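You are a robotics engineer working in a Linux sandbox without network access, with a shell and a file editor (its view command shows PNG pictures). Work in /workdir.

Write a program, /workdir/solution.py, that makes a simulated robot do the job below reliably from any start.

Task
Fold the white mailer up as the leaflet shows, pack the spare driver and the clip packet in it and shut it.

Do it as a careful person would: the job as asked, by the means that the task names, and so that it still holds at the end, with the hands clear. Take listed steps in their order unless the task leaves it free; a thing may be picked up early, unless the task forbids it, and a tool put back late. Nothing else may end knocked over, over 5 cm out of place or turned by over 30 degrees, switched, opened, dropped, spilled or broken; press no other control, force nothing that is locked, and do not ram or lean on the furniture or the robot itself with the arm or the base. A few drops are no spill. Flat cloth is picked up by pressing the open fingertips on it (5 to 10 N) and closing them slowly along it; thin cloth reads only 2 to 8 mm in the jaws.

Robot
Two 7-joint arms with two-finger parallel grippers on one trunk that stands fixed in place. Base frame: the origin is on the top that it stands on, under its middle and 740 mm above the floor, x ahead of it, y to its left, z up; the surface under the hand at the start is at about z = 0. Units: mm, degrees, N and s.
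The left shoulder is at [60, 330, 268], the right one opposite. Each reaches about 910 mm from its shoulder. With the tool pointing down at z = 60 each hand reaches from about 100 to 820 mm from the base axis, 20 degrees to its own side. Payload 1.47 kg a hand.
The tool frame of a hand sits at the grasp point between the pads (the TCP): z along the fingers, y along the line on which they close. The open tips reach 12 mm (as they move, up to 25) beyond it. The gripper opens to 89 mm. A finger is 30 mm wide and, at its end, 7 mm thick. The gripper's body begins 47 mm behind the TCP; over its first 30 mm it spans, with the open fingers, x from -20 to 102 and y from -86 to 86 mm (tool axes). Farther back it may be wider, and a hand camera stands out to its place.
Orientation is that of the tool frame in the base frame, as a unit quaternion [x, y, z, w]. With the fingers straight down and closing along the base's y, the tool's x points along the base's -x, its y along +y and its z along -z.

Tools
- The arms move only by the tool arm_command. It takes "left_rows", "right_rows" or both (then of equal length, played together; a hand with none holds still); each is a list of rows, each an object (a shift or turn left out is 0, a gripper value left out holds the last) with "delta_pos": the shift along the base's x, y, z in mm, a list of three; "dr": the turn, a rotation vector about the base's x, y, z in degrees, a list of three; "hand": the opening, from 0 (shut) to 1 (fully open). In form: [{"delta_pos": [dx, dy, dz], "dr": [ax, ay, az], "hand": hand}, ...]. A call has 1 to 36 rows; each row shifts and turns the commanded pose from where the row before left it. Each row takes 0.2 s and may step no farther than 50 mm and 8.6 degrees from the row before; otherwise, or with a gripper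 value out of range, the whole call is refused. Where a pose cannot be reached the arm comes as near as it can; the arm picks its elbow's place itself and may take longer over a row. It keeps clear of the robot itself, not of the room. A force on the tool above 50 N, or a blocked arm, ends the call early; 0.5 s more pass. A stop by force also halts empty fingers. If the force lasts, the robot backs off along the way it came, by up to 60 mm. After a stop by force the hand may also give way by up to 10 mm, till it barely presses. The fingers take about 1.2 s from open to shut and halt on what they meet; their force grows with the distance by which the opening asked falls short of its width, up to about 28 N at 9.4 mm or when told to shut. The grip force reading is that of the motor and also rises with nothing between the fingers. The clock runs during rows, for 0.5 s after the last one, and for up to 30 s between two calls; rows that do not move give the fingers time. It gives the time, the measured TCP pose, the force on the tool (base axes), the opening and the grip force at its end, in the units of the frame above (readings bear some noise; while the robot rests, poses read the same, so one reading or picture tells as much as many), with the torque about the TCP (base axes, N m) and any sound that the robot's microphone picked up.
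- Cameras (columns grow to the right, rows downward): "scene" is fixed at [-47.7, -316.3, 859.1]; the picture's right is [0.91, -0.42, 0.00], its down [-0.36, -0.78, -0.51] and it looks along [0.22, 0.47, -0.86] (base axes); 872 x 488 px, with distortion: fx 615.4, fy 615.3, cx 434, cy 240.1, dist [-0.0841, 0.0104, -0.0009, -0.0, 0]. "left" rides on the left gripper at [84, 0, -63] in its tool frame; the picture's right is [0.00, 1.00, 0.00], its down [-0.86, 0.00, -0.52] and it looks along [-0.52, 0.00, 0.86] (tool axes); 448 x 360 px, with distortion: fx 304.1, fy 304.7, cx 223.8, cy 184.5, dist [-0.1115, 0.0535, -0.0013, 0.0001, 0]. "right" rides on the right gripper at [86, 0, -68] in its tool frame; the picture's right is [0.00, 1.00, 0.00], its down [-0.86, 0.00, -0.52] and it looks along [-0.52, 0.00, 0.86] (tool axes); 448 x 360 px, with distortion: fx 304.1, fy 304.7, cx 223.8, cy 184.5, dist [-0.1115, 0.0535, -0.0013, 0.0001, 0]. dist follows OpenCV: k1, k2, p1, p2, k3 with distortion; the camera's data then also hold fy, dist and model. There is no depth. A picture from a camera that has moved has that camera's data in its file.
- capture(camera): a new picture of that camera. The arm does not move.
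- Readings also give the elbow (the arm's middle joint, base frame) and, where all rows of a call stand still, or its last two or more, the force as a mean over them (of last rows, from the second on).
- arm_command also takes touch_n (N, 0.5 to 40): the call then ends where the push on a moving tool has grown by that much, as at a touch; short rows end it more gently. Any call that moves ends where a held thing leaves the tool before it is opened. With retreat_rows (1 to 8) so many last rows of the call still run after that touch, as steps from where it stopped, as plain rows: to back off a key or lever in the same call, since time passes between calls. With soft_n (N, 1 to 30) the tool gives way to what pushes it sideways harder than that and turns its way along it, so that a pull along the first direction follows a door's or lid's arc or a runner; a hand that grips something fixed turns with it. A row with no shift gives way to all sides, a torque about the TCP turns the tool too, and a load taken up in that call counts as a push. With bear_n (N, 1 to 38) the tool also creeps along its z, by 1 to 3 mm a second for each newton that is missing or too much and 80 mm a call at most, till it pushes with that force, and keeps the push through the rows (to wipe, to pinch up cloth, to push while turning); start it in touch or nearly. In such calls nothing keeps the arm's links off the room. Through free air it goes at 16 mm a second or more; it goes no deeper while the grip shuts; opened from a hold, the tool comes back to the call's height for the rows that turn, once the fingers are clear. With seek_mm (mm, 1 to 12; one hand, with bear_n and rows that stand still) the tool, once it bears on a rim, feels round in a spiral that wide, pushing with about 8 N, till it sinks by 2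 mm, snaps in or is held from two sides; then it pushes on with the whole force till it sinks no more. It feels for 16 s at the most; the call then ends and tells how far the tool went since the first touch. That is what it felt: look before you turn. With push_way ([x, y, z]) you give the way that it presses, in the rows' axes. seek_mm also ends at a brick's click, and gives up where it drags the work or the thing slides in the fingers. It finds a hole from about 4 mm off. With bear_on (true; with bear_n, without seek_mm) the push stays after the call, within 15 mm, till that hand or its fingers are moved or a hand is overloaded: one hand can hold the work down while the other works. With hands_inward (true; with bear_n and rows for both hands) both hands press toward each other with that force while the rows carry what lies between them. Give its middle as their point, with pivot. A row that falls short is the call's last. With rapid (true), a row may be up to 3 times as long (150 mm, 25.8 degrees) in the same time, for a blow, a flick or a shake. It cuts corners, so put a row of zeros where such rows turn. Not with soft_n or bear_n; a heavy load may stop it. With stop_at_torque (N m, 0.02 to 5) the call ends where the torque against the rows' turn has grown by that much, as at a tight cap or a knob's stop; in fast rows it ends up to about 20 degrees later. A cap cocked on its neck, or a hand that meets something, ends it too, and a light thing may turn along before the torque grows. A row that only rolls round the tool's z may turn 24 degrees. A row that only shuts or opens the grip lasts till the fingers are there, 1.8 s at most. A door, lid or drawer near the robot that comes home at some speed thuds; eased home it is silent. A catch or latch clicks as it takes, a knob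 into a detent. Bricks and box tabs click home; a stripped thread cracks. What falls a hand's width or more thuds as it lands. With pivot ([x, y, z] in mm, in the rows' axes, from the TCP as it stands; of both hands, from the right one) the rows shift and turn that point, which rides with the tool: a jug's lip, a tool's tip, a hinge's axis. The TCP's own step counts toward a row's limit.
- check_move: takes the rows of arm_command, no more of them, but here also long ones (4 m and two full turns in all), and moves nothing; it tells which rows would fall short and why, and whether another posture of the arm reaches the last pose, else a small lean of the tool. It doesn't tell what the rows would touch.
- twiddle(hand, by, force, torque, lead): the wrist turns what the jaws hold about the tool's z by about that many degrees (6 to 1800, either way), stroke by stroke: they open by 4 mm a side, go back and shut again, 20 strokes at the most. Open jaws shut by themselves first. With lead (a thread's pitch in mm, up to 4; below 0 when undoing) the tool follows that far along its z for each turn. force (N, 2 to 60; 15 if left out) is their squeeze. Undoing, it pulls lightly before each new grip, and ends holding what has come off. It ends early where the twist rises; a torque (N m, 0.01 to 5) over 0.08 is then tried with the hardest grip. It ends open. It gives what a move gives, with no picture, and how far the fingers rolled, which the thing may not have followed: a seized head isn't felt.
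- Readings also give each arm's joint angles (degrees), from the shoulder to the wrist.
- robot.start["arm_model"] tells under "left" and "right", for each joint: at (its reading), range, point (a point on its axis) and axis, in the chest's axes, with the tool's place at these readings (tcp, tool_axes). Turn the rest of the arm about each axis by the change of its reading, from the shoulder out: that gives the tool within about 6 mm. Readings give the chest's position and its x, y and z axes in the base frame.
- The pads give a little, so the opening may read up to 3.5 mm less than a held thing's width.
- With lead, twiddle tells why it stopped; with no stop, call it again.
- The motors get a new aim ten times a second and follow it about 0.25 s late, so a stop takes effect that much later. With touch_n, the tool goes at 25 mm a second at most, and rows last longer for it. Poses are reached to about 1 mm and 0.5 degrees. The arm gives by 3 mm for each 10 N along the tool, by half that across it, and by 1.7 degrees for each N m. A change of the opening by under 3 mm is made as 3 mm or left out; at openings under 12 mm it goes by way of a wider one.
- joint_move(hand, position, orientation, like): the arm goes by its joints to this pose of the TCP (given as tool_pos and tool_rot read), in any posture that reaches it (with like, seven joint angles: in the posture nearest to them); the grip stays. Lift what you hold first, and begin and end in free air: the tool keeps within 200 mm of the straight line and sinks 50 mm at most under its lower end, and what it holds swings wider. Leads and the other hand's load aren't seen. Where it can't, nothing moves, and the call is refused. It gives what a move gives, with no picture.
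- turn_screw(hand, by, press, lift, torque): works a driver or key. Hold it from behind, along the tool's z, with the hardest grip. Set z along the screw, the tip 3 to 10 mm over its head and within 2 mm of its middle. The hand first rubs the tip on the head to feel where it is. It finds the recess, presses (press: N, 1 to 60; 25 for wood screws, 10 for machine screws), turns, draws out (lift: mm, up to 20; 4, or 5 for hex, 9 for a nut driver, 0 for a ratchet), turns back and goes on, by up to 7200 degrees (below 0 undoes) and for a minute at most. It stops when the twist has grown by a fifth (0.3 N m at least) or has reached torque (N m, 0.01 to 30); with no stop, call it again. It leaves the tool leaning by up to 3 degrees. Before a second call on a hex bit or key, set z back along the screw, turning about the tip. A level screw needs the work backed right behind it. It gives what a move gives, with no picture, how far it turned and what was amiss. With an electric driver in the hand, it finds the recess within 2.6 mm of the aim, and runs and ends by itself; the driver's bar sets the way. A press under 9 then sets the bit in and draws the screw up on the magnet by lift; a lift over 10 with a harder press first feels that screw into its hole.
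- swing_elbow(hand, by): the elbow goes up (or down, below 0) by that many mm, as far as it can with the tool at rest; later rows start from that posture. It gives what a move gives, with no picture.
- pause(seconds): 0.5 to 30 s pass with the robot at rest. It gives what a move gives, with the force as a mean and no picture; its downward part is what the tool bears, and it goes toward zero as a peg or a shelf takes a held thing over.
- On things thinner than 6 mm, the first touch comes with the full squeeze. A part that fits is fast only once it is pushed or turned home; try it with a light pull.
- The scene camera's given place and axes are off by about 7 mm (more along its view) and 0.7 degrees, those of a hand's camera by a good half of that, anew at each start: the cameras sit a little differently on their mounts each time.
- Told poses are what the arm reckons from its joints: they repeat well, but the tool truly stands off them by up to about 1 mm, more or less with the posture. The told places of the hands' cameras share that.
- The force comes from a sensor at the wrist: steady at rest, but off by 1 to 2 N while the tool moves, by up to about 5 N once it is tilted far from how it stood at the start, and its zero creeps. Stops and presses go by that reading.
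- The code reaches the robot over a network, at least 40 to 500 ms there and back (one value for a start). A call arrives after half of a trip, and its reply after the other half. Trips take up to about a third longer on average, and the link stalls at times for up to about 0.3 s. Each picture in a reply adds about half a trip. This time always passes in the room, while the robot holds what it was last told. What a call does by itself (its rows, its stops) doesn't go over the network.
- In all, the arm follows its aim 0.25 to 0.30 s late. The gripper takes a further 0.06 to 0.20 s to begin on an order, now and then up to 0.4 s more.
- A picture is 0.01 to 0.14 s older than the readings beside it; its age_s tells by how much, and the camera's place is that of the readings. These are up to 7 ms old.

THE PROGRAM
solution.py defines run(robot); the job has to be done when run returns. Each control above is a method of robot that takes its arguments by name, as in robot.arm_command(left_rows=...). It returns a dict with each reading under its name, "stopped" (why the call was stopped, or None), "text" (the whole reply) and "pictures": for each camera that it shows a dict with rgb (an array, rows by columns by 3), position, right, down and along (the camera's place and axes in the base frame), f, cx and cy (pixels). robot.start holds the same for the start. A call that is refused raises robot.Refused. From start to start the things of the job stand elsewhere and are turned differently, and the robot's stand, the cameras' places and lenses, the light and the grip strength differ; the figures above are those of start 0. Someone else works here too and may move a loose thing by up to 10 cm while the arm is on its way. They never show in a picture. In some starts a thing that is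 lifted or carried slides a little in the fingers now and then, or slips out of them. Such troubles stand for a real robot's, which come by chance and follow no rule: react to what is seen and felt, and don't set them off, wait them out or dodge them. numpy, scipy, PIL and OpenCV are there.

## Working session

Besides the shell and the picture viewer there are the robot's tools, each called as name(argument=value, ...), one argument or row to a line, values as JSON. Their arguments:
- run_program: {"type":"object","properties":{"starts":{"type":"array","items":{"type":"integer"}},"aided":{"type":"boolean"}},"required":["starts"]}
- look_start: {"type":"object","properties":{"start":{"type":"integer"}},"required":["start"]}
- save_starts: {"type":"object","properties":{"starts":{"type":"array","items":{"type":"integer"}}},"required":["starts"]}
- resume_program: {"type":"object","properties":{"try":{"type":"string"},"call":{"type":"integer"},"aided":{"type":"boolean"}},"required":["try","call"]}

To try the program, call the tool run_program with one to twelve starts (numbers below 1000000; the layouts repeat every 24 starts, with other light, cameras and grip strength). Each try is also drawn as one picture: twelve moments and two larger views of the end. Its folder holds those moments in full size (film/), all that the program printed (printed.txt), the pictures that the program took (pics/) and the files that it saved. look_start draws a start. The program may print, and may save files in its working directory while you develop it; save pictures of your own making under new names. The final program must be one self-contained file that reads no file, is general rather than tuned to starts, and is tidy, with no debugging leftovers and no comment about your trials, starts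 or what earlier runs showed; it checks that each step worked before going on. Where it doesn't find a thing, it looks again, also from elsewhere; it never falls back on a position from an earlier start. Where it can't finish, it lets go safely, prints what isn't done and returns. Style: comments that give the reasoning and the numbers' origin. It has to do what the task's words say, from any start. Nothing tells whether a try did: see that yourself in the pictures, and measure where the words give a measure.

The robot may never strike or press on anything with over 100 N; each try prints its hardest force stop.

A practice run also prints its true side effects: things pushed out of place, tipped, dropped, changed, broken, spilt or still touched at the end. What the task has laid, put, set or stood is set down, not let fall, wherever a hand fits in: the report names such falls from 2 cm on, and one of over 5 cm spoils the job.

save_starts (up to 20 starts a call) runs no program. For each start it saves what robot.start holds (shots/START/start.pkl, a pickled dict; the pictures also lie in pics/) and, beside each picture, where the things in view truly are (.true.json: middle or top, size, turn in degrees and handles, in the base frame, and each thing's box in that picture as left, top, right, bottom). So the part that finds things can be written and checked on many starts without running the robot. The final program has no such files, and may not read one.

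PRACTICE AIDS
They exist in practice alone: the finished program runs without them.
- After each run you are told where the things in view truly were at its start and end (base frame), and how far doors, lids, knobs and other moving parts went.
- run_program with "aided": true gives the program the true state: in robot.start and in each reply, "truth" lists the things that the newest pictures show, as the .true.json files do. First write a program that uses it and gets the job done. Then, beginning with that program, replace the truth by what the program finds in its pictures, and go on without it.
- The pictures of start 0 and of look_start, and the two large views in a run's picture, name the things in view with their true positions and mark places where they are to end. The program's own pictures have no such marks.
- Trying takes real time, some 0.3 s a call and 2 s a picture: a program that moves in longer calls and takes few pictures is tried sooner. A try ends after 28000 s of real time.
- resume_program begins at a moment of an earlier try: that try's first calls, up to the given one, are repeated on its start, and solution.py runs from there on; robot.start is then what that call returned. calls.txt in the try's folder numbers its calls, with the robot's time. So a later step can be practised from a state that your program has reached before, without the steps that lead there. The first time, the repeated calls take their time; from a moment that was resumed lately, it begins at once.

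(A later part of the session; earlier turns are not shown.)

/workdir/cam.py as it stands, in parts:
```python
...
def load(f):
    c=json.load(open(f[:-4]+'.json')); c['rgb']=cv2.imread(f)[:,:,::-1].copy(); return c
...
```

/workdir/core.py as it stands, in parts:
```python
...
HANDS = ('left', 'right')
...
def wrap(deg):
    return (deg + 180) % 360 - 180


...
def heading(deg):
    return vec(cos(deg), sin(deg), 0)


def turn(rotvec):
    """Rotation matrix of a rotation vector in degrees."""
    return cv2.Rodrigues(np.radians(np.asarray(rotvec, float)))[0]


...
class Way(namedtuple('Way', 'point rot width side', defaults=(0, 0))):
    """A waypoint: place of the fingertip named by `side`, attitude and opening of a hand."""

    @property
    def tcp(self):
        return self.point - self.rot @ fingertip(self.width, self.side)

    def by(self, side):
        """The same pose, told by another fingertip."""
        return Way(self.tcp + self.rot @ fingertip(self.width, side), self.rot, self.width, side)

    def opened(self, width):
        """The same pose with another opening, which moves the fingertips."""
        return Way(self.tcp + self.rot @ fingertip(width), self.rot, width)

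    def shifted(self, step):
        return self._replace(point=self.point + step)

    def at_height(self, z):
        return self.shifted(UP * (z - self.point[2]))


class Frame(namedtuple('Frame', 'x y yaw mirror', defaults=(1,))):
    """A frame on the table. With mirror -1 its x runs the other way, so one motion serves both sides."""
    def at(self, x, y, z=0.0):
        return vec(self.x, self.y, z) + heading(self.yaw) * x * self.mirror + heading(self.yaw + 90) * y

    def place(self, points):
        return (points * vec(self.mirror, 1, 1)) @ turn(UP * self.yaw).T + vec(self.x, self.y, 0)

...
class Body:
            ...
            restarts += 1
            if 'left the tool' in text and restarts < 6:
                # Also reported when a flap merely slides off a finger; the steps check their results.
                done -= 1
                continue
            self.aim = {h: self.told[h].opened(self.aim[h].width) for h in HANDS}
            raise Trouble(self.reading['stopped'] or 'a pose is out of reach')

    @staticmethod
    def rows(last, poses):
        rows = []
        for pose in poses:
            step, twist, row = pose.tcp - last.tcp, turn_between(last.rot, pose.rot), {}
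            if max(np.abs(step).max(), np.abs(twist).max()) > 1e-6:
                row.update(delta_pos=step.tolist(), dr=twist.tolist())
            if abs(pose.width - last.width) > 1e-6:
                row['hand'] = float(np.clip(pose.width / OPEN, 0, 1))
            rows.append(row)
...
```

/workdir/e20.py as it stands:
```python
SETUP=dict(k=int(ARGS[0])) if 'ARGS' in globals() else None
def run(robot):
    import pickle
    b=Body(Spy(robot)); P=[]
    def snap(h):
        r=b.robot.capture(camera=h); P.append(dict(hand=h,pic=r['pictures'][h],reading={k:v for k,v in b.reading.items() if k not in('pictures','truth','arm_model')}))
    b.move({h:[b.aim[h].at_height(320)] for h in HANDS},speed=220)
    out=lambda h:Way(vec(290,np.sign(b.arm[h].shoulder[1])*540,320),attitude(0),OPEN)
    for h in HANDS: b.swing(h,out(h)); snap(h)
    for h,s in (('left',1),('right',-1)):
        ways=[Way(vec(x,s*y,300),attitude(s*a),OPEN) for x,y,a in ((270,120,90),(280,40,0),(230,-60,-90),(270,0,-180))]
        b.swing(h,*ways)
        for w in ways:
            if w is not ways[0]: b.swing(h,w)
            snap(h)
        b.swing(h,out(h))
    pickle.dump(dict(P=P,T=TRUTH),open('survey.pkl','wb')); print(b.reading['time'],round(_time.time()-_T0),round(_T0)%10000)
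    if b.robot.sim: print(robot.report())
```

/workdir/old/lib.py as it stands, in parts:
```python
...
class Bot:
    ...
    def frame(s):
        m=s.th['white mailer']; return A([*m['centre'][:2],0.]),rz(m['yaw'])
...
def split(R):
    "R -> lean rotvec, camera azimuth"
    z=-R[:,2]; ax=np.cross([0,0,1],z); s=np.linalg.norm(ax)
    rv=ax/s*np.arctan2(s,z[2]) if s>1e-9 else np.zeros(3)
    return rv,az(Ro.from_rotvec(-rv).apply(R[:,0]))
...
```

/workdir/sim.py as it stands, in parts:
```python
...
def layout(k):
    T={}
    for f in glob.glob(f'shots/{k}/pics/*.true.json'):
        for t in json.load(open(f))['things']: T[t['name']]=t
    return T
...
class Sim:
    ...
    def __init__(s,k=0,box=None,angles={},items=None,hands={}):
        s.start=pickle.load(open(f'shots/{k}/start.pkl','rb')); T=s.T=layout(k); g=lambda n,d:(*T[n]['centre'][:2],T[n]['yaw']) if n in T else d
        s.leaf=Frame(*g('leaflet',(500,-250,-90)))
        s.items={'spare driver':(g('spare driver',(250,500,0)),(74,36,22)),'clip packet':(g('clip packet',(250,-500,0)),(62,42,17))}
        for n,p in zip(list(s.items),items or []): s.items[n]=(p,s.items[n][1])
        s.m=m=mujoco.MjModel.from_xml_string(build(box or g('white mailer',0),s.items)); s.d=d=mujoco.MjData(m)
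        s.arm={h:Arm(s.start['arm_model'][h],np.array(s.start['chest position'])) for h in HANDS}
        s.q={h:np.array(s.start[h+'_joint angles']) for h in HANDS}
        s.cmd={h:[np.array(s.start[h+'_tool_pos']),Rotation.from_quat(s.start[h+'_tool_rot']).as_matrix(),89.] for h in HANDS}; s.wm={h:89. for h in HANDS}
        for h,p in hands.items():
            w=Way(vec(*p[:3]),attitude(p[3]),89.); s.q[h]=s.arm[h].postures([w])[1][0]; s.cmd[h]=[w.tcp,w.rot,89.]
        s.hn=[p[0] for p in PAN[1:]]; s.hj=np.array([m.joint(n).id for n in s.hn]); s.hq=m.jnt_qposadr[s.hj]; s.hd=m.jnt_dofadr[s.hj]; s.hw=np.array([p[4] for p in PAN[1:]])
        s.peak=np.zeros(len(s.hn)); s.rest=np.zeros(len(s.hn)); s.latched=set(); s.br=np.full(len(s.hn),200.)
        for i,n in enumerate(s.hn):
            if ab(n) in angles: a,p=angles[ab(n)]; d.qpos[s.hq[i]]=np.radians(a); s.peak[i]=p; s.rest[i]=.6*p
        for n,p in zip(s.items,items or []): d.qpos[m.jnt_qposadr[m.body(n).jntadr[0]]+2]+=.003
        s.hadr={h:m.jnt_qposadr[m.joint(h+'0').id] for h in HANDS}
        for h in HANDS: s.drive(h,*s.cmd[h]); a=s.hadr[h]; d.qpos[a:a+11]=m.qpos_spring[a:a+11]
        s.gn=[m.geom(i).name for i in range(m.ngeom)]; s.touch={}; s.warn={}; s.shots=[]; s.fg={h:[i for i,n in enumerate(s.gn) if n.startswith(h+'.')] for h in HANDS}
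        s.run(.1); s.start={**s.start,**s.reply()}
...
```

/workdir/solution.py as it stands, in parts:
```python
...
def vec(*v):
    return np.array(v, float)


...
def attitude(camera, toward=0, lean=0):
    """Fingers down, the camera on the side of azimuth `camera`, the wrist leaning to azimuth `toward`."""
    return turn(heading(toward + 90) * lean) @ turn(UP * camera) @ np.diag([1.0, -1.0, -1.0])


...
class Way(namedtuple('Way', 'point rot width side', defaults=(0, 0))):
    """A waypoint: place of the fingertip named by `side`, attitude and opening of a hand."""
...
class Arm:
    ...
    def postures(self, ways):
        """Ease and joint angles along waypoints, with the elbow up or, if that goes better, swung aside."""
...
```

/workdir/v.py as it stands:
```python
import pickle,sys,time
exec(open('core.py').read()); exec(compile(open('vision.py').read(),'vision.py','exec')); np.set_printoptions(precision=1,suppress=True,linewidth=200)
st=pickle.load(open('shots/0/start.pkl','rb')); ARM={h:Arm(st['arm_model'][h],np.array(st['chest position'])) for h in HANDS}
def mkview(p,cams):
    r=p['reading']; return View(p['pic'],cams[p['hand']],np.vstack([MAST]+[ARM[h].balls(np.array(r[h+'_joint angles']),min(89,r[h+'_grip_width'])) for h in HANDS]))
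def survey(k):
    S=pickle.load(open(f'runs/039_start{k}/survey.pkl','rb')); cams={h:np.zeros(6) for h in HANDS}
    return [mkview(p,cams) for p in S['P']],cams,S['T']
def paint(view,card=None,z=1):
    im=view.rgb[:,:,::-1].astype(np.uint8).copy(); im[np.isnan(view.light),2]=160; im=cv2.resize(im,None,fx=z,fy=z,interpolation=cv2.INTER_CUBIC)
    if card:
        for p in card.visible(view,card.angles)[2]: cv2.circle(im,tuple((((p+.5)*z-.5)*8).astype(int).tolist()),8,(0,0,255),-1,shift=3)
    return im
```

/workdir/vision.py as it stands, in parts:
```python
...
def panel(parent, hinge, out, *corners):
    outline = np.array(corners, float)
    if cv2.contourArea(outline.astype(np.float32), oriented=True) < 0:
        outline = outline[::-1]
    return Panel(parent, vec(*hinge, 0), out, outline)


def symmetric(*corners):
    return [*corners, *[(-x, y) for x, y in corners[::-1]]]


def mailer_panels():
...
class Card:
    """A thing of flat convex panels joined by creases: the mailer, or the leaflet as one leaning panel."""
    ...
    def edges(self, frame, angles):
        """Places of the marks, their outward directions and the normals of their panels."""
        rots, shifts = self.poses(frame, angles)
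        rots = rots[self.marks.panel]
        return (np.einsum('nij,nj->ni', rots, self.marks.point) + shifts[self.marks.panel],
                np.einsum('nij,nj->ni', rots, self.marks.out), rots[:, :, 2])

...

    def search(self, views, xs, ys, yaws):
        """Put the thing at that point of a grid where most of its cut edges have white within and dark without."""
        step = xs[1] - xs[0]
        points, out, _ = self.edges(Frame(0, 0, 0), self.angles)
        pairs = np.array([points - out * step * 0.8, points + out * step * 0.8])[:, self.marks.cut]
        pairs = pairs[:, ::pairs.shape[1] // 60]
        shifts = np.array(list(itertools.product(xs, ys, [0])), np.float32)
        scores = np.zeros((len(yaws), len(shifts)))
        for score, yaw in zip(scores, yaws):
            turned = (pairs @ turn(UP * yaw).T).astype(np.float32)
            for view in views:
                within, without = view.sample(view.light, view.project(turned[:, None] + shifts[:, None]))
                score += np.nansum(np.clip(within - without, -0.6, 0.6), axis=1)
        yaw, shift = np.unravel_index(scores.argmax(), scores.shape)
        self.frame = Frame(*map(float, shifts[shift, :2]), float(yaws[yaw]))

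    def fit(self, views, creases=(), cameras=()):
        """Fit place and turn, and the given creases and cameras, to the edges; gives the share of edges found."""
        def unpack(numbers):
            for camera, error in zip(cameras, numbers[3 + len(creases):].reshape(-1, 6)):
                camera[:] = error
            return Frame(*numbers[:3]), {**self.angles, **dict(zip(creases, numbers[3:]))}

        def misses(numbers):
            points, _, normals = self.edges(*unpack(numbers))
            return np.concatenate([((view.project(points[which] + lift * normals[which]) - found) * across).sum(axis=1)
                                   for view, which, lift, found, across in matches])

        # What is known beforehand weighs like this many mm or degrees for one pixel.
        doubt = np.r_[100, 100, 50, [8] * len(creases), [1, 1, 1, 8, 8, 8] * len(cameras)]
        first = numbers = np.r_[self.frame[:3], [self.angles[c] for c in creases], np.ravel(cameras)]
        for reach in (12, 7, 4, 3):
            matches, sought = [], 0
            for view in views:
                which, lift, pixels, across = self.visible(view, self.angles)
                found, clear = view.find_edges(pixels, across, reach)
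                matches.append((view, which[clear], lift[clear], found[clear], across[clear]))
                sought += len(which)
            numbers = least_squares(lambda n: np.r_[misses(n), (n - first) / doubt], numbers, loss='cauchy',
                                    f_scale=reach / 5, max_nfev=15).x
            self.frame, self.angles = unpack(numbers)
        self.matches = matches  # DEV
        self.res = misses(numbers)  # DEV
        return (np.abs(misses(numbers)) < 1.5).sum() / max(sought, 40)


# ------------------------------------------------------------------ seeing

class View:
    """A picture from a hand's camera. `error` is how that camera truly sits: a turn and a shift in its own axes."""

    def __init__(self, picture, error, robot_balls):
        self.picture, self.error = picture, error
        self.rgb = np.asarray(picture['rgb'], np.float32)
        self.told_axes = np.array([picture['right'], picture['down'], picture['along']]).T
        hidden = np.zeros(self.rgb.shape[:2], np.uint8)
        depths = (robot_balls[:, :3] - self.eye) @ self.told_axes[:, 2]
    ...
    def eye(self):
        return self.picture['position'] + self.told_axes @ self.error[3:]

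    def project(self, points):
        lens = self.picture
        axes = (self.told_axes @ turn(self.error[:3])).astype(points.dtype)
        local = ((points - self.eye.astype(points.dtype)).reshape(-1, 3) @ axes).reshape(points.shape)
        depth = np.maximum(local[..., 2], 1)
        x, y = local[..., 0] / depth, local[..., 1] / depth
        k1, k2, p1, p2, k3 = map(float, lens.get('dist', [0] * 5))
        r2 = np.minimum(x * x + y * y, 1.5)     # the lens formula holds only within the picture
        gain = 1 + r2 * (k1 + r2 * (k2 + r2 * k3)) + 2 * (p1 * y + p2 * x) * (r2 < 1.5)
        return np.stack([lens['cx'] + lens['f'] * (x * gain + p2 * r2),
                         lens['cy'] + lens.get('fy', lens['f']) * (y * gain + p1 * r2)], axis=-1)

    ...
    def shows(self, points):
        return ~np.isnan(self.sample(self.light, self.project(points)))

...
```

View /workdir/pics/m.png

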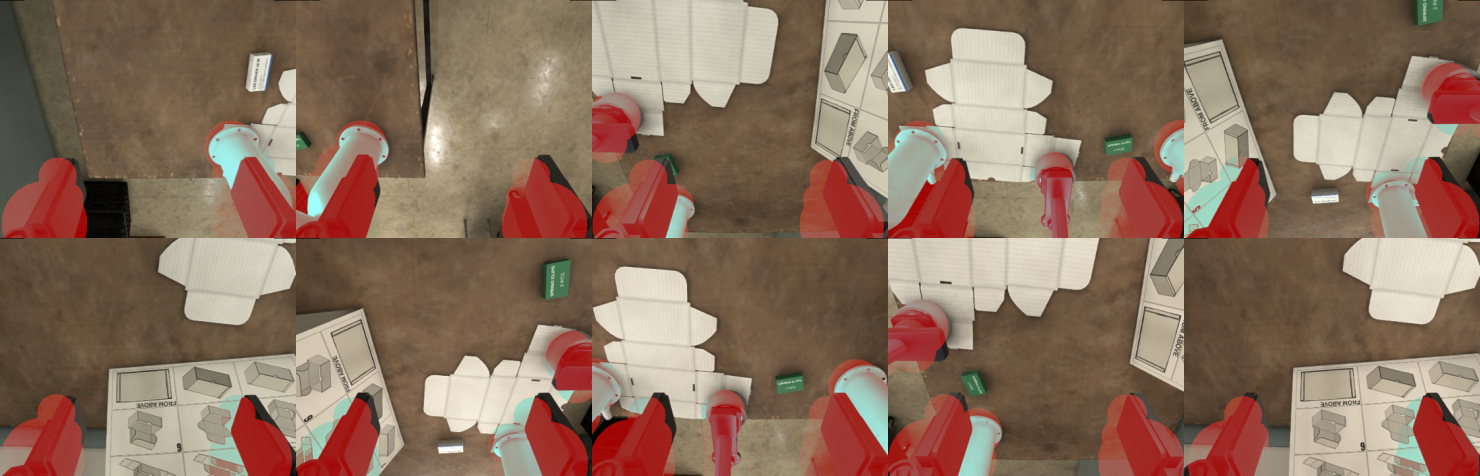

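```bash
cd /workdir && cat > x.py <<'E'
exec(open('v.py').read())
out=[]
for k in range(24,36):
    V,c,T=survey(k); m=Card(mailer_panels()); t=T['white mailer']; m.frame=Frame(*t['centre'][:2],t['yaw'])
    m.fit(V,cameras=list(c.values()))
    S=pickle.load(open(f'runs/039_start{k}/survey.pkl','rb')); V=[mkview(p,c) for p in S['P']]
    p,o,_=m.edges(m.frame,m.angles); row=[]
    for i in (2,3,4,6,7,8):
        v=V[i]; col=[]
        for d in (-8,14):
            q=(p+d*o)[m.marks.cut]; q=q[v.shows(q)]; px=v.project(q).astype(int); col.append(np.median(v.rgb[px[:,1],px[:,0]],0) if len(q)>10 else np.zeros(3))
        row.append(' '.join('%3d'%x for x in np.r_[col[0],col[1]]))
    print(k,' | '.join(row))
    L=Card({'sheet':panel(None,(0,-96),90,*symmetric((210,-96),(210,232)))},sheet=54.)
    t0=time.time(); L.search([V[i] for i in (2,4,5,6,8)],np.arange(250,700,20),np.arange(-600,600,20),np.arange(-135,-44,6)); f0=L.frame; sh=L.fit(V); t=T['leaflet']
    print('    leaf',np.array(f0[:3]),np.array(L.frame[:3])-[*t['centre'][:2],t['yaw']],round(sh,2),round(time.time()-t0,1),np.array(list(c.values())).ravel())
E
python3 x.py
```

```text
24 212 207 205 107  86  70 | 215 210 208 112  93  77 | 221 217 214 116  96  80 | 253 254 254 136 119 101 | 224 232 231 114 100  83 | 196 202 201  99  86  70
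    leaf [490. 120. -81.] [ 1.3 -2.9 -0.2] 0.75 1.1 [-0.1 -0.6 -0.2  1.7 -0.8  5.4 -0.1  0.   0.8  6.1  6.8 -3.8]
25 254 252 239 129 106  81 | 242 240 229 131 107  82 | 255 255 255 149 121  95 | 254 253 243 145 117  91 | 243 236 222 129 104  80 | 238 232 219 123  99  76
    leaf [ 490. -280.  -93.] [-0.8 -1.  -0.4] 0.84 0.8 [-0.1 -0.2  0.1 -3.8  2.1  1.1 -0.2  0.1 -0.5 -0.6 -2.8  5.2]
26 206 200 182  99  81  60 | 217 211 192 110  89  68 | 211 206 188 110  89  69 | 233 223 204 118  94  73 | 222 212 194 115  92  70 | 209 199 182 101  81  61
    leaf [510. 120. -81.] [ 2.4 -3.7 -0.1] 0.83 0.8 [-0.2  0.1  0.4 -7.4 -0.1  0.4 -0.2 -0.5  0.1 -3.4  2.4  0.1]
27 228 220 210 112  90  71 | 212 206 196 109  88  70 | 222 217 208 112  90  71 | 228 217 212 123  97  78 | 218 207 201 112  89  72 | 245 232 225 126  97  78
    leaf [ 490. -200.  -93.] [2.6 0.1 0.8] 0.82 0.8 [-0.1 -0.1 -0.3 -1.7 -0.3  1.4 -0.5  0.3  0.1  2.7 -0.9  2.1]
28 238 232 216 118  96  74 | 216 210 196 111  90  70 | 224 219 204 118  96  74 | 229 228 214 123 102  81 | 243 241 225 123 103  81 | 205 202 188 101  83  64
    leaf [490. 240. -81.] [0.5 0.5 0.2] 0.8 0.8 [-0.3  0.2 -0.5  3.  -2.3  0.4 -0.2  0.4 -0.2  2.3  1.6 -3. ]
29 216 210 200 110  89  69 | 214 208 197 110  89  70 | 205 199 189 106  86  69 | 237 230 215 125 102  79 | 218 210 195 112  91  70 | 201 193 179 101  81  61
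    leaf [530. 220. -93.] [ 1.7 -0.4 -0.8] 0.82 0.8 [ 0.1  0.1  0.2  1.7 -0.7  0.1  0.  -0.5  0.3  0.6 -1.4  3.9]
30 167 166 160  82  67  53 | 177 176 169  92  76  62 | 176 175 169  91  76  63 | 205 206 196 107  90  73 | 196 195 186 100  83  67 | 189 188 179  94  78  62
    leaf [510. 140. -81.] [0.9 1.  0.7] 0.81 0.8 [-0.   0.5 -0.1  0.6 -2.   5.8  0.5 -0.  -1.   2.5  0.4 -0.8]
31 189 182 173  96  77  60 | 213 205 195 109  88  70 | 196 191 184 104  84  67 | 206 201 200 110  90  74 | 201 197 195 105  85  71 | 196 191 189 102  83  67
    leaf [ 490. -200.  -99.] [1.5 1.8 0.6] 0.76 0.8 [ 0.1 -0.3 -0.  -3.2 -1.9  1.1 -0.1 -0.1 -0.1 -1.4 -5.2 -1.1]
32 194 186 175 102  80  62 | 206 198 188 115  91  70 | 185 176 167  98  77  60 | 209 210 205 109  91  74 | 215 215 209 114  96  77 | 203 203 198 109  89  71
    leaf [510. -20. -87.] [0.3 3.2 0.6] 0.86 0.9 [-0.1 -0.1 -0.1 -1.1 -2.5  8.1 -0.6  0.3 -0.3  4.  -0.1 -2.3]
33 215 213 198 108  89  68 | 215 213 198 111  92  72 | 217 216 200 113  97  76 | 240 228 205 129 104  79 | 210 199 178 109  87  64 | 177 168 150  88  70  50
    leaf [490. 100. -81.] [ 0.6  1.1 -0.1] 0.77 0.8 [-0.2  0.2  0.1 -0.3  3.3  2.5 -0.1 -0.3 -0.1  4.6 -1.2  0. ]
34 210 200 181 111  86  63 | 223 214 197 120  99  75 | 212 203 185 124 100  77 | 209 211 198 124 106  85 | 205 206 193 105  92  71 | 180 178 164  88  73  55
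    leaf [530. 220. -87.] [ 0.2 -0.8 -0.6] 0.81 0.8 [-0.  -0.1  0.2 -1.8  0.4  4.9  0.2 -0.4  0.2  1.6 -1.9  8.8]
35 220 210 194 112  89  70 | 224 214 199 115  92  72 | 213 205 190 115  91  71 | 230 229 215 123 103  82 | 222 221 208 116  96  76 | 233 231 218 119  98  76
    leaf [510. -80. -93.] [ 0.5  0.7 -0. ] 0.79 0.8 [-0.2 -0.2  0.3  5.3 -0.9  0.7 -0.1  0.4 -0.2  3.   5.  -0. ]
```

```bash
cd /workdir && cat > x.py <<'E'
exec(open('v.py').read())
rows=[]
for k in (30,35):
    V,c,T=survey(k); m=Card(mailer_panels()); t=T['white mailer']; m.frame=Frame(*t['centre'][:2],t['yaw'])
    p,o,_=m.edges(m.frame,m.angles); ref={}
    for h,i in (('left',3),('right',7)):
        v=V[i]; q=(p+14*o)[m.marks.cut]; q=q[v.shows(q)]; px=v.project(q).astype(int); ref[h]=np.log(np.median(v.rgb[px[:,1],px[:,0]],0)+4)
    a=[];b=[]
    for i,h in ((0,'left'),(1,'right'),(4,'left'),(7,'right')):
        t=np.log(cv2.GaussianBlur(V[i].rgb,(0,0),1)+4)-ref[h]
        a.append(V[i].rgb[:,:,::-1].astype(np.uint8)); b.append(np.clip(128+np.dstack([(t[...,2]-t[...,0])*400,(t[...,1]-t[...,0])*800,0*t[...,0]]),0,255).astype(np.uint8))
    rows+=[np.hstack(a),np.hstack(b)]
cv2.imwrite('pics/m.png',cv2.resize(np.vstack(rows),None,fx=.7,fy=.7,interpolation=cv2.INTER_AREA))
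E
python3 x.py
```

```text
(no output)
```

View /workdir/pics/m.png

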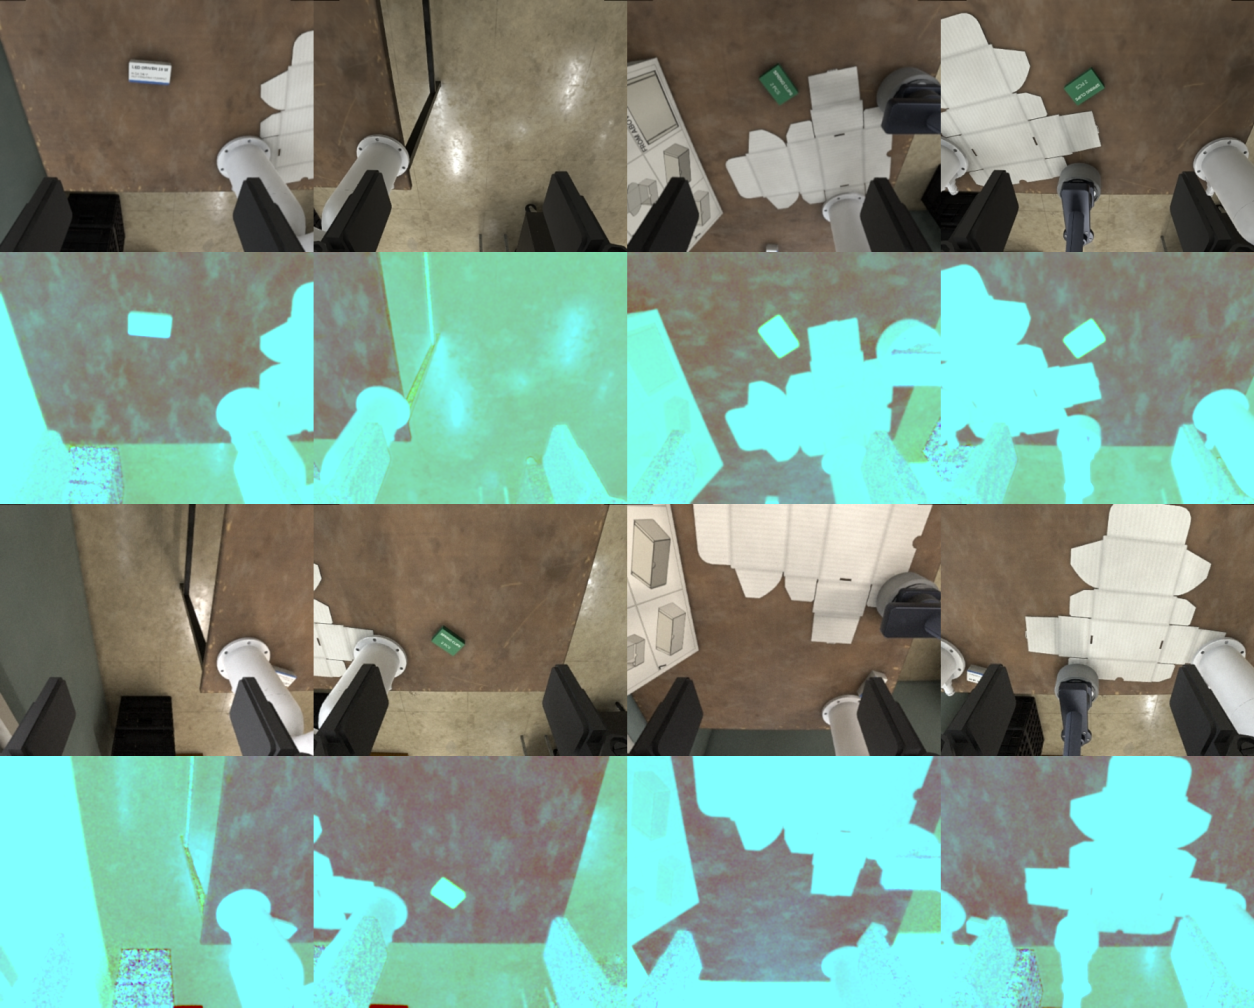

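```bash
cd /workdir && cat > x.py <<'E'
import cv2,numpy as np,pickle,sim
fs=['028_start24/pics/152_right','032_start24/pics/247_right','035_start24/pics/311_left','035_start24/pics/312_right','037_start24/pics/345_left','038_start24/pics/363_right']
I=[cv2.imread(f'runs/{f}.png') for f in fs]
cv2.imwrite('pics/m.png',np.vstack([np.hstack(I[:3]),np.hstack(I[3:])]))
for k in range(24,36):
    T=pickle.load(open(f'runs/039_start{k}/survey.pkl','rb'))['T']; L=sim.layout(k-24)
    print(k,[(n[:5],T[n]['centre'][:2],T[n]['yaw']) for n in('white mailer','leaflet','spare driver','clip packet') if n in T and (n not in L or np.abs(np.array(T[n]['centre'])-L[n]['centre']).max()>3)])
E
python3 x.py
```

```text
24 []
25 []
26 []
27 [('spare', [206.0, 195.0], 35.0)]
28 [('clip ', [72.0, -152.0], -141.0)]
29 []
30 []
31 []
32 []
33 []
34 [('spare', [176.0, 384.0], -137.0)]
35 []
```

View /workdir/pics/m.png

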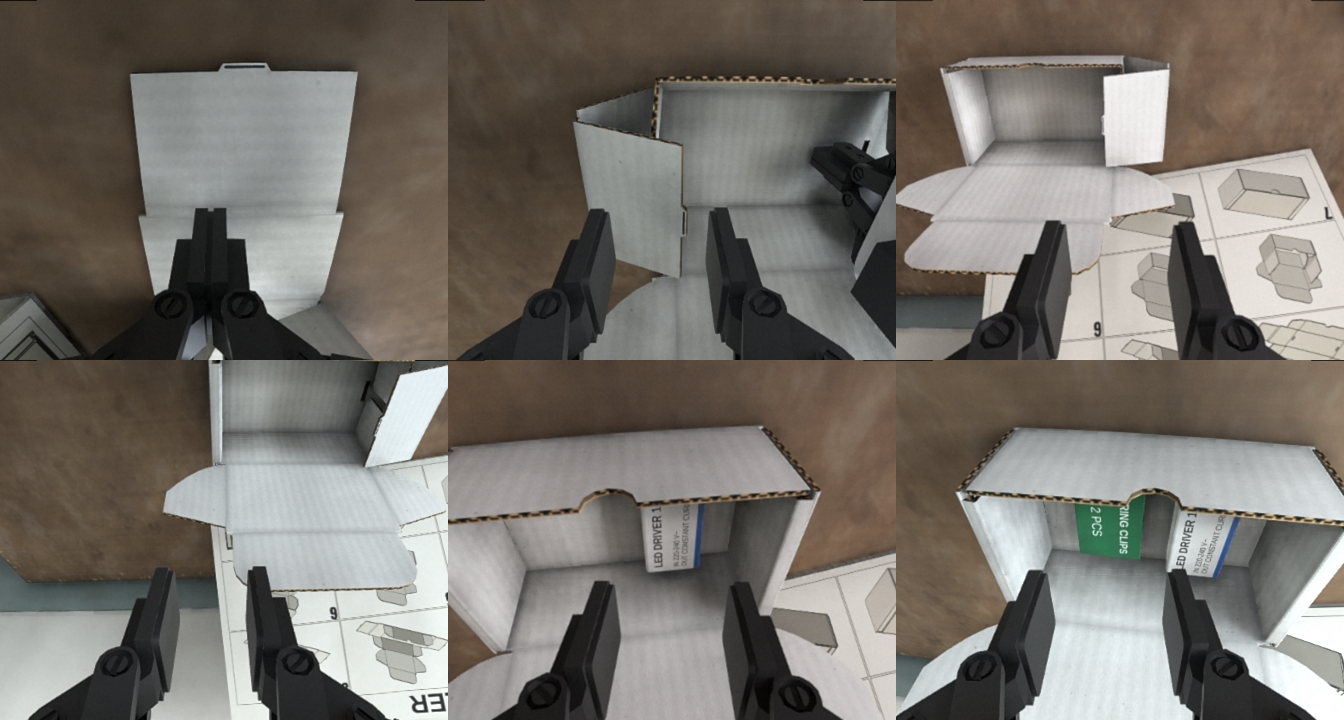

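```bash
cd /workdir && for r in 019 020 021 022 023 024; do echo "## $r"; sed -n '/^def run(/,$p' runs/${r}_start24/solution.py | cut -c1-220; done; echo; cut -c1-200 runs/024_start24/printed.txt | head -30; python3 - <<'E'
exec(open('v.py').read())
print(ARM['left'].limits.T, ARM['right'].limits.T)
t=time.time()
for i in range(20): ARM['left'].postures([Way(vec(300,100,250),attitude(90)),Way(vec(300,100,0),attitude(90))])
print((time.time()-t)/20)
t=time.time()
for i in range(20): ARM['left'].postures([Way(vec(100,200,250),attitude(90)),Way(vec(100,200,0),attitude(90))])
print((time.time()-t)/20)
E
```

```text
## 019
def run(robot):
    b=Bot(robot); b.w={'left':45,'right':0}
    c,M=b.F=b.frame(); P=lambda *q:c+M@A(q,float)
    RH=M@lean(-20,25)@down(90)
    RL=M@lean(90,5)@down(180)
    go(b,'right',P(15,150,15),RH); press(b,'right',P(15,150,-6),RH,26); b.show('hold')
    go(b,'left',P(-10,268-22.5,15),RL); J(b)
    def B(u,z,l=5,w=45): return K(P(-10,206.7+u,z),M@lean(90,l)@down(180),w,1)
    play(b,left=[B(61,3),B(61,-1)],v=40); b.show('table')
    play(b,left=[B(52,-1)],v=40); b.show('edge')
    play(b,left=[B(48,-1)],v=40); b.show('edge')
    for a in (7,15,30,45,60):
        play(b,left=[B(48*cs(t)[0],48*cs(t)[1]-1) for t in (a-4,a)],v=40); b.show(a)
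    play(b,left=[B(40,42),B(54,34)],v=40); b.show('rel')
    play(b,left=[B(56,12)],v=40); b.show('low')
    play(b,left=[B(44,14),B(20,28),B(8,28)],v=40); b.show('up')
    c,M=b.F=b.frame(); R=M@down(180)
    play(b,left=[B(1.5,28,0)],v=40); b.show('up')
    play(b,left=[B(1.5,28,0,3)],v=40); b.grip(left=0); b.show('pinch')
    b.move(right=[(P(60,148,60),None),(P(150,160,120),None)]); b.cap('scene')
    # carry
    q=M.T@(b.tippos('left')-c); Rq=M.T@b.cmd['left'][1]
    c,M=b.F=A([140,0,0.]),rz(-90)
    b.move(right=[(P(250,100,120),None)])
    b.move(left=[(P(*q)+[0,0,1],M@Rq)],v=100); b.show('carried')
    RH=M@lean(0,25)@down(90)
    go(b,'right',P(135,20,15),RH,100); press(b,'right',P(135,20,0),RH,15); b.show('hold'); J(b)
    def C(a,t):
        "chain at a, flap at t (absolute)"
        y,z=A([49,1.5])+157.7*cs(a)+(q[2]-1.5)*cs(t); return (P(q[0],y,z),M@lean(90,90-t)@down(180))
    for a0,a1 in [(0,10),(10,30),(30,60),(60,90)]:
        b.move(left=[C(a,90) for a in range(a0+10,a1+1,10)],v=100); b.show(a1)
    for t in [75,60,45]:
        b.move(left=[C(90,t)]); b.show(t); print(b.last['left_torque'])
## 020
def run(robot):
    b=Body(Spy(robot)); w=b.aim['left']=b.told['left']; p=w.point+w.rot[:,2]*26
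    for a in (10,20,30,40):
        T=turn(vec(0,a,0)); b.go('left',Way(p+T@(w.point-p),T@w.rot,w.width)); show(b,a,hands=['left']); print(b.reading['left_torque'])
    # where the controller refuses near the pole
    last=b.told['left']
    for cam in (0,-90,180):
        for z in (0,100):
            o=[]
            for az in (0,45,90):
                ws=[Way(vec(260,100,250),attitude(0)),Way(vec(260,100,250),attitude(-min(abs(cam),90))),Way(heading(az)*170+vec(80,0,z),attitude(cam))]+[Way(heading(az)*r+UP*z,attitude(cam)) for r in range(190,50,-10)]
                t=robot.check_move(left_rows=[r or {'delta_pos':[0,0,0]} for r in b.rows(last,ws)])['text']
                o.append([190-10*(int(n)-4) for n in re.findall(r'row (\d+):',t)])
            print(cam,z,o)
    print(t)
## 021
def run(robot):
    b=Body(Spy(robot)); w=b.aim['left']=b.told['left']; p=w.point+w.rot[:,2]*26
    for a in (10,20,30,40):
        T=turn(vec(0,a,0)); b.go('left',Way(p+T@(w.point-p),T@w.rot,w.width)); show(b,a,hands=['left']); print(b.reading['left_torque'])
    # where the controller refuses near the pole
    last=b.told['left']
    for cam in (0,-90,180):
        for z in (0,100):
            o=[]
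            for az in (0,45,90):
                ws=[Way(vec(260,100,250),attitude(0)),Way(vec(260,100,250),attitude(-min(abs(cam),90))),Way(heading(az)*170+vec(80,0,z),attitude(cam))]+[Way(heading(az)*r+UP*z,attitude(cam)) for r in range(190,50,-10)]
                t=robot.check_move(left_rows=[r or {'delta_pos':[0,0,0]} for r in b.rows(last,ws)])['text']
                o.append([190-10*(int(n)-4) for n in re.findall(r'row (\d+):',t)])
            print(cam,z,o)
    print(t)
## 022
def run(robot):
    b=Body(Spy(robot)); F=true_frame()
    hinge=hinge_frame(F,-30,206.7,90,180)
    hold(b,'right',F.way(0,136,0,-90,-110,16),25); show(b,'hold')
    hinge=pry(b,'left',hinge,TUCK); show(b,'let go')
    print(take_flap(b,'left',hinge,TUCK)); show(b,'pinch',draw={})
    b.go('right',b.aim['right'].at_height(30),F.way(150,120,100,-90,-110,16)); travel(b,'right',Way(vec(300,-300,HIGH),attitude(0)))
    A=Frame(150,10,-100); B=Frame(285,10,-100)
    b.go('left',carried(b.aim['left'],true_frame(),A),speed=100); show(b,'A')
    flat=raise_back(b,true_frame(),B); F=true_frame()
    pin_side(b,B); crease_back(b,B,flat)
## 023
def run(robot):
    b=Body(Spy(robot)); F=true_frame()
    hinge=hinge_frame(F,-30,206.7,90,180)
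    hold(b,'right',F.way(15,136,0,-60,-70,24),25); show(b,'hold')
    hinge=pry(b,'left',hinge,TUCK); show(b,'let go')
    print(take_flap(b,'left',hinge,TUCK)); b.go('left',b.aim['left'].shifted(UP*6)); show(b,'pinch',draw={})
    b.go('right',b.aim['right'].at_height(30),F.way(150,120,100,-60,-70,10)); travel(b,'right',Way(vec(300,-300,HIGH),attitude(0)))
    A=Frame(150,0,-90); B=Frame(297,0,-90)
    b.go('left',carried(b.aim['left'],true_frame(),A),speed=100); show(b,'A')
    flat=raise_back(b,true_frame(),B); F=true_frame()
    pin_side(b,B); crease_back(b,B,flat)
## 024
def run(robot):
    b=Body(Spy(robot)); B=Frame(297,1,-90)
    if not b.robot.sim:
        for book in (b.aim,b.told): book['left']=book['left']._replace(width=0)
        flat=b.aim['left'].shifted(-(WALL+LID)*(heading(0)*(cos(56)-1)+UP*sin(56)))
        crease_back(b,B,flat)
    pry_front(b,B); show(b,'',cap=['scene'])
    rise(b,'left'); pin_side(b,B); crease_front(b,B); show(b,'',cap=['scene'])

128 [#2 98s/172] box(293 1 -89) bw=125 l=4 riw=2 row=-3 tf=-26 L(-26 -52 159)f(-0.3 1.9 -0.4)w3 R(188 1 4)f(1.0 -2.0 10.6)w0
136 [#3 98s/174] box(291 1 -89) bw=132 l=4 riw=2 row=-3 tf=-30 L(-26 -70 143)f(0.2 2.8 -0.7)w3 R(188 3 4)f(0.8 -2.1 11.0)w0
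141 [#4 99s/176] box(291 1 -88) bw=135 l=6 row=-2 tf=-32 L(-27 -80 133)f(1.2 3.2 -0.4)w3 R(188 -0 4)f(0.3 -2.4 10.9)w0
held [#5 120s/213] box(291 2 -88) bw=136 l=6 row=-2 tf=-32 L(-26 -80 133)f(0.9 2.8 -0.3)w3 R(189 -0 4)f(0.0 -2.5 11.0)w0
returned [#6 123s/222] box(297 2 -90) bw=79 l=2 riw=2 row=-3 tf=9 L(-25 76 190)f(-0.5 0.0 -0.7)w3 R(189 1 4)f(0.4 -1.2 10.1)w0
opened [#8 126s/229] box(297 2 -90) bw=79 tf=5 R(189 1 4)f(0.4 -1.1 9.9)w0
hold [#18 139s/253] box(298 2 -90) bw=68 tf=5? R(21 7 5)f(3.1 -3.0 20.7)w0
pried -3.3 [#28 152s/279] box(301 3 -91) bw=68 tf=5? L(-27 -56 53)f(-0.2 0.1 0.1)w40 R(21 7 5)f(1.6 0.4 19.9)w0
Traceback (most recent call last):
  File "solution.py", line 556, in run
    pry_front(b,B); show(b,'',cap=['scene'])
    ~~~~~~~~~^^^^^
  File "solution.py", line 463, in pry_front
    hinge = pry(b, hand, hinge, WALL)
  File "solution.py", line 399, in pry
    raise Trouble('flap slipped')
<run_path>.Trouble: flap slipped
[[-175. -116. -175.   -3. -175.  -95. -175.]
 [ 175.  118.  175.  181.  175.  178.  175.]] [[-175. -116. -175.   -3. -175.  -95. -175.]
 [ 175.  118.  175.  181.  175.  178.  175.]]
0.004218685626983643
0.06977815628051758
```

```bash
cd /workdir && cp ops.py old/ops_proven.py && cp vision.py old/vision0.py && cp core.py old/core0.py && cp dbg.py old/dbg0.py && mv e17.py e20.py old/ && python3 - <<'E'
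s=open('vision.py').read()
a=s.index('# ------------------------------------------------------------------ seeing')
head=s[:a]
tail=s[a:]
head+='''class Item:
    """A small carton that is to be packed. `tints` is the range of its tint (see View) over that of the table."""

    def __init__(self, name, size, tints):
        self.name, self.size, self.tints = name, vec(*size), tints
        self.frame = None       # x along its length

    @staticmethod
    def corners(frame, size):
        return frame.place(np.array(list(itertools.product((-0.5, 0.5), (-0.5, 0.5), (0, 1)))) * size)

    def balls(self):
        radius = self.size[1] / 2
        along = np.linspace(-1, 1, 3) * (self.size[0] / 2 - radius * 0.6)
        return np.array([(*self.frame.at(x, 0, self.size[2] / 2), radius) for x in along])

    def sightings(self, view, covered):
        """Misfit in mm, frame and size (flat or on its side) for each patch of its tint outside the `covered` pixels.

        A patch is compared with the carton's outline by how far each reaches in 24 directions.
        """
        mask = (view.tint > self.tints[0]) & ~covered
        mask = cv2.morphologyEx(mask.astype(np.uint8), cv2.MORPH_OPEN, np.ones((3, 3)))
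        directions = np.array([heading(a)[:2] for a in range(0, 360, 15)]).T
        for outline in cv2.findContours(mask, cv2.RETR_EXTERNAL, cv2.CHAIN_APPROX_SIMPLE)[0]:
            middle = view.ground(cv2.minAreaRect(outline)[0], self.size[2] / 2)
            scale = np.linalg.norm(middle - view.eye) / view.picture['f']
            if not 0.4 < cv2.contourArea(cv2.convexHull(outline)) * scale ** 2 / self.size[:2].prod() < 4:
                continue
            if np.median(view.tint[cv2.drawContours(np.zeros_like(mask), [outline], 0, 1, -1) > 0]) > self.tints[1]:
                continue
            reach = (outline[:, 0] @ directions).max(axis=0)
            for size, yaw in itertools.product((self.size, self.size[[0, 2, 1]]), (0, 60, 120)):
                fit = least_squares(
                    lambda n: (view.project(self.corners(Frame(*n), size)) @ directions).max(axis=0) - reach,
                    (*middle[:2], yaw), max_nfev=12)
                yield np.sqrt(np.mean(fit.fun ** 2)) * scale, Frame(*fit.x), size


'''
old=tail[tail.index('class View:'):tail.index('    @property\n    def eye')]
new='''class Camera:
    """What is learnt about a hand's camera: how it truly sits, and the tint that it gives the table."""

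    def __init__(self):
        self.error = np.zeros(6)        # a turn and a shift in its own axes
        self.table_tint = 0.0


class View:
    """A picture from a hand's camera, without the parts that the robot hides."""

    def __init__(self, picture, camera, robot_balls):
        self.picture, self.camera, self.robot_balls = picture, camera, robot_balls
        self.rgb = np.asarray(picture['rgb'], np.float32)
        self.told_axes = np.array([picture['right'], picture['down'], picture['along']]).T
        hidden = np.zeros(self.rgb.shape[:2], np.uint8)
        depths = (robot_balls[:, :3] - self.eye) @ self.told_axes[:, 2]
        for pixel, depth, radius in zip(self.project(robot_balls[:, :3]), depths, robot_balls[:, 3]):
            if depth > 1.5 * radius:
                cv2.circle(hidden, pixel.astype(int).tolist(), int(picture['f'] * (radius + 3) / depth), 1, -1)
        # White card and brown table differ most in blue; the logarithm takes out the strength of the light.
        self.light = np.where(hidden, np.nan, np.log(self.rgb[..., 2] + 10)).astype(np.float32)
        # Green over red stays the same in shadow: 0 on the table, 0.09 on the floor, 0.17 on white, 0.7 on green.
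        red, green, _ = cv2.split(cv2.GaussianBlur(self.rgb, (0, 0), 0.8) + 4)
        self.tint = np.log(green / red) - camera.table_tint

'''
tail=tail.replace(old,new).replace('self.error[3:]\n\n    def project','self.camera.error[3:]\n\n    def project').replace("(self.told_axes @ turn(self.error[:3])).astype","self.axes.astype")
tail=tail.replace('''    def project(self''','''    @property
    def axes(self):
        return self.told_axes @ turn(self.camera.error[:3])

    def project(self''')
tail=tail.replace('''    @staticmethod
    def sample''','''    def ground(self, pixel, height):
        """The point at that height which a pixel shows."""
        lens = self.picture
        bent = np.array([[[(pixel[0] - lens['cx']) / lens['f'], (pixel[1] - lens['cy']) / lens['f']]]])
        ray = self.axes @ np.r_[cv2.undistortPoints(bent, np.eye(3), vec(*lens.get('dist', [0] * 5))).ravel(), 1]
        return self.eye + ray * (height - self.eye[2]) / min(ray[2], -0.05)

    @staticmethod
    def sample''')
head=head.replace('''    def search(self''','''    def cover(self, view):
        """The pixels that the thing takes up in a view, with a small margin."""
        mask = np.zeros(view.light.shape, np.uint8)
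        points = self.edges(self.frame, self.angles)[0]
        ahead = (points - view.eye) @ view.axes[:, 2] > 20
        for index in np.unique(self.marks.panel[ahead]):
            pixels = view.project(points[ahead & (self.marks.panel == index)])
            cv2.fillConvexPoly(mask, cv2.convexHull(pixels.astype(np.int32)), 1)
        return cv2.dilate(mask, np.ones((9, 9))) > 0

    def search(self''').replace("camera[:] = error","camera.error = error").replace("np.ravel(cameras)]","np.ravel([c.error for c in cameras])]")
open('vision.py','w').write(head+tail)
s=open('v.py').read().replace("{h:np.zeros(6) for h in HANDS}","{h:Camera() for h in HANDS}"); open('v.py','w').write(s)
E
cat > x.py <<'E'
exec(open('v.py').read())
import sim
for k in range(24,36):
    V,c,T=survey(k); m=Card(mailer_panels()); t=T['white mailer']; m.frame=Frame(*t['centre'][:2],t['yaw'])
    m.fit(V,cameras=list(c.values()))
    L=Card({'sheet':panel(None,(0,-96),90,*symmetric((210,-96),(210,232)))},sheet=54.); t=T['leaflet']; L.frame=Frame(*t['centre'][:2],t['yaw']); L.fit(V)
    p,o,_=m.edges(m.frame,m.angles)
    for cam in c.values(): cam.table_tint=np.nanpercentile([v.sample(v.tint,v.project((p+14*o)[m.marks.cut])) for v in V if v.camera is cam],30)
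    V=[View(v.picture,v.camera,v.robot_balls) for v in V]; t0=time.time()
    for it in (Item('spare driver',(74,36,22),(.11,.4)),Item('clip packet',(62,42,17),(.4,9))):
        t=T.get(it.name) or sim.layout(k-24)[it.name]; row=[]
        for i,v in enumerate(V):
            S=sorted(it.sightings(v,m.cover(v)|L.cover(v)),key=lambda s:s[0])
            if S and S[0][0]<3: e,F,sz=S[0]; row.append(f"{i}:{e:.1f}({F.x-t['centre'][0]:.0f},{F.y-t['centre'][1]:.0f},{wrap(2*(F.yaw-t['yaw']))/2:.0f}){'S' if sz[2]>30 else ''}")
        print(k,it.name[:4],*row)
print(time.time()-t0)
E
python3 x.py
```

```text
24 spar 0:1.7(-2,3,-1) 1:2.0(-493,-1070,86)S 4:2.5(0,5,0) 6:2.4(1,2,-1)
24 clip 2:2.6(-2,-0,-0) 3:2.5(-2,1,-1) 4:2.6(-1,1,0) 5:2.3(-0,1,0) 6:2.1(-2,-1,0) 7:2.2(4,1,-3)S 8:2.5(-2,-2,0) 9:2.0(-1,-1,1)
25 spar 2:1.1(1,-1,-1) 3:1.2(3,-2,-0)S 4:1.7(0,1,-1) 5:1.7(3,1,-0) 6:1.9(-2,1,-0) 7:1.7(2,-3,-2)S 8:0.9(-1,-1,-0) 9:1.5(-1,-0,-0)
25 clip 1:2.5(-1,1,0)
26 spar 0:1.7(-0,2,1) 4:2.6(0,2,-0)
26 clip 3:2.8(-0,1,-1) 6:2.6(0,2,1) 7:2.9(-1,0,-2) 8:2.5(-1,-0,-2)
27 spar 3:1.6(2,-5,-0)S 4:1.6(-2,-2,2) 6:1.9(2,0,1) 7:2.3(-0,-0,-1)
27 clip 1:2.8(1,-1,-1)
28 spar 0:1.8(-0,1,-1)
28 clip 6:2.8(1,-1,-0) 8:3.0(1,-2,0)
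29 spar 0:1.1(-2,1,-2)
29 clip 2:2.8(-2,2,0) 3:2.9(-2,2,-1) 7:2.7(-1,-1,-0) 8:2.6(-1,-2,-0)
30 spar 0:1.3(-2,-1,0)
30 clip 2:2.2(-0,-1,1) 3:2.3(-1,-0,-1) 4:2.3(-0,0,1) 5:1.9(0,-1,-0) 6:2.9(1,2,1) 7:2.4(0,2,-0) 8:2.0(2,1,1) 9:1.9(3,1,0)
31 spar 2:1.4(-1,-0,1) 3:1.7(-2,0,0) 4:2.0(-1,0,1) 6:2.8(-1,-1,1) 7:2.5(-2,-1,-2)
31 clip 1:2.6(-2,-2,-0)
32 spar 2:0.9(-2,1,0) 3:1.3(-2,2,1) 4:1.8(-2,3,-0) 5:1.4(-2,0,-0) 6:1.8(-1,-0,0) 7:1.7(0,-6,0)S 8:1.5(-1,-3,-1) 9:1.6(-0,-2,-0)
32 clip 1:2.2(7,-2,-3)S
33 spar 0:1.3(0,2,-1) 4:1.9(-1,3,-0) 6:2.4(-0,4,-2)
33 clip 2:2.6(0,1,-1) 3:2.3(-0,2,0) 4:1.8(-0,1,0) 5:1.8(1,1,-0) 6:2.4(-2,1,0) 7:2.0(-3,0,-1) 8:2.0(-2,11,2)S 9:1.8(-1,2,-1)
34 spar 0:1.7(-2,1,1) 4:2.1(-3,3,2)
34 clip 6:2.2(9,-3,1)S 7:2.6(-1,0,0) 8:2.7(-0,-0,1)
35 spar
35 clip 1:2.9(-1,-0,-0)
0.40546250343322754
```

```bash
cd /workdir && python3 - <<'E'
s=open('vision.py').read()
s=s.replace("reach = (outline[:, 0] @ directions).max(axis=0)\n","reach = (outline[:, 0] @ directions).max(axis=0) - 1.2      # colours bleed by that many pixels\n")
s=s.replace("""            for size, yaw in itertools.product((self.size, self.size[[0, 2, 1]]), (0, 60, 120)):""","""            for (size, doubt), yaw in itertools.product(((self.size, 0), (self.size[[0, 2, 1]], 0.4)), (0, 60, 120)):""").replace("* scale, Frame(*fit.x), size","* scale + doubt, Frame(*fit.x), size")
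open('vision.py','w').write(s)
E
sed -i 's/(.11,.4)/(.12,.45)/; s/(.4,9)/(.45,9)/' x.py; python3 x.py
```

```text
24 spar
24 clip 7:2.8(4,1,-2)S
25 spar 2:2.6(1,-1,-1) 3:2.4(3,-2,-0)S 8:2.6(-1,-1,-0)
25 clip
26 spar
26 clip
27 spar
27 clip
28 spar 1:2.9(26,-1370,47)
28 clip
29 spar 0:2.1(2,2,1)S
29 clip
30 spar 0:1.8(1,-1,0)S
30 clip
31 spar 2:3.0(-1,-1,1)
31 clip
32 spar 2:2.7(-2,1,1) 3:2.1(-0,0,0)S 8:2.8(-3,-2,-1)S
32 clip
33 spar
33 clip
34 spar
34 clip
35 spar
35 clip
0.3941793441772461
```

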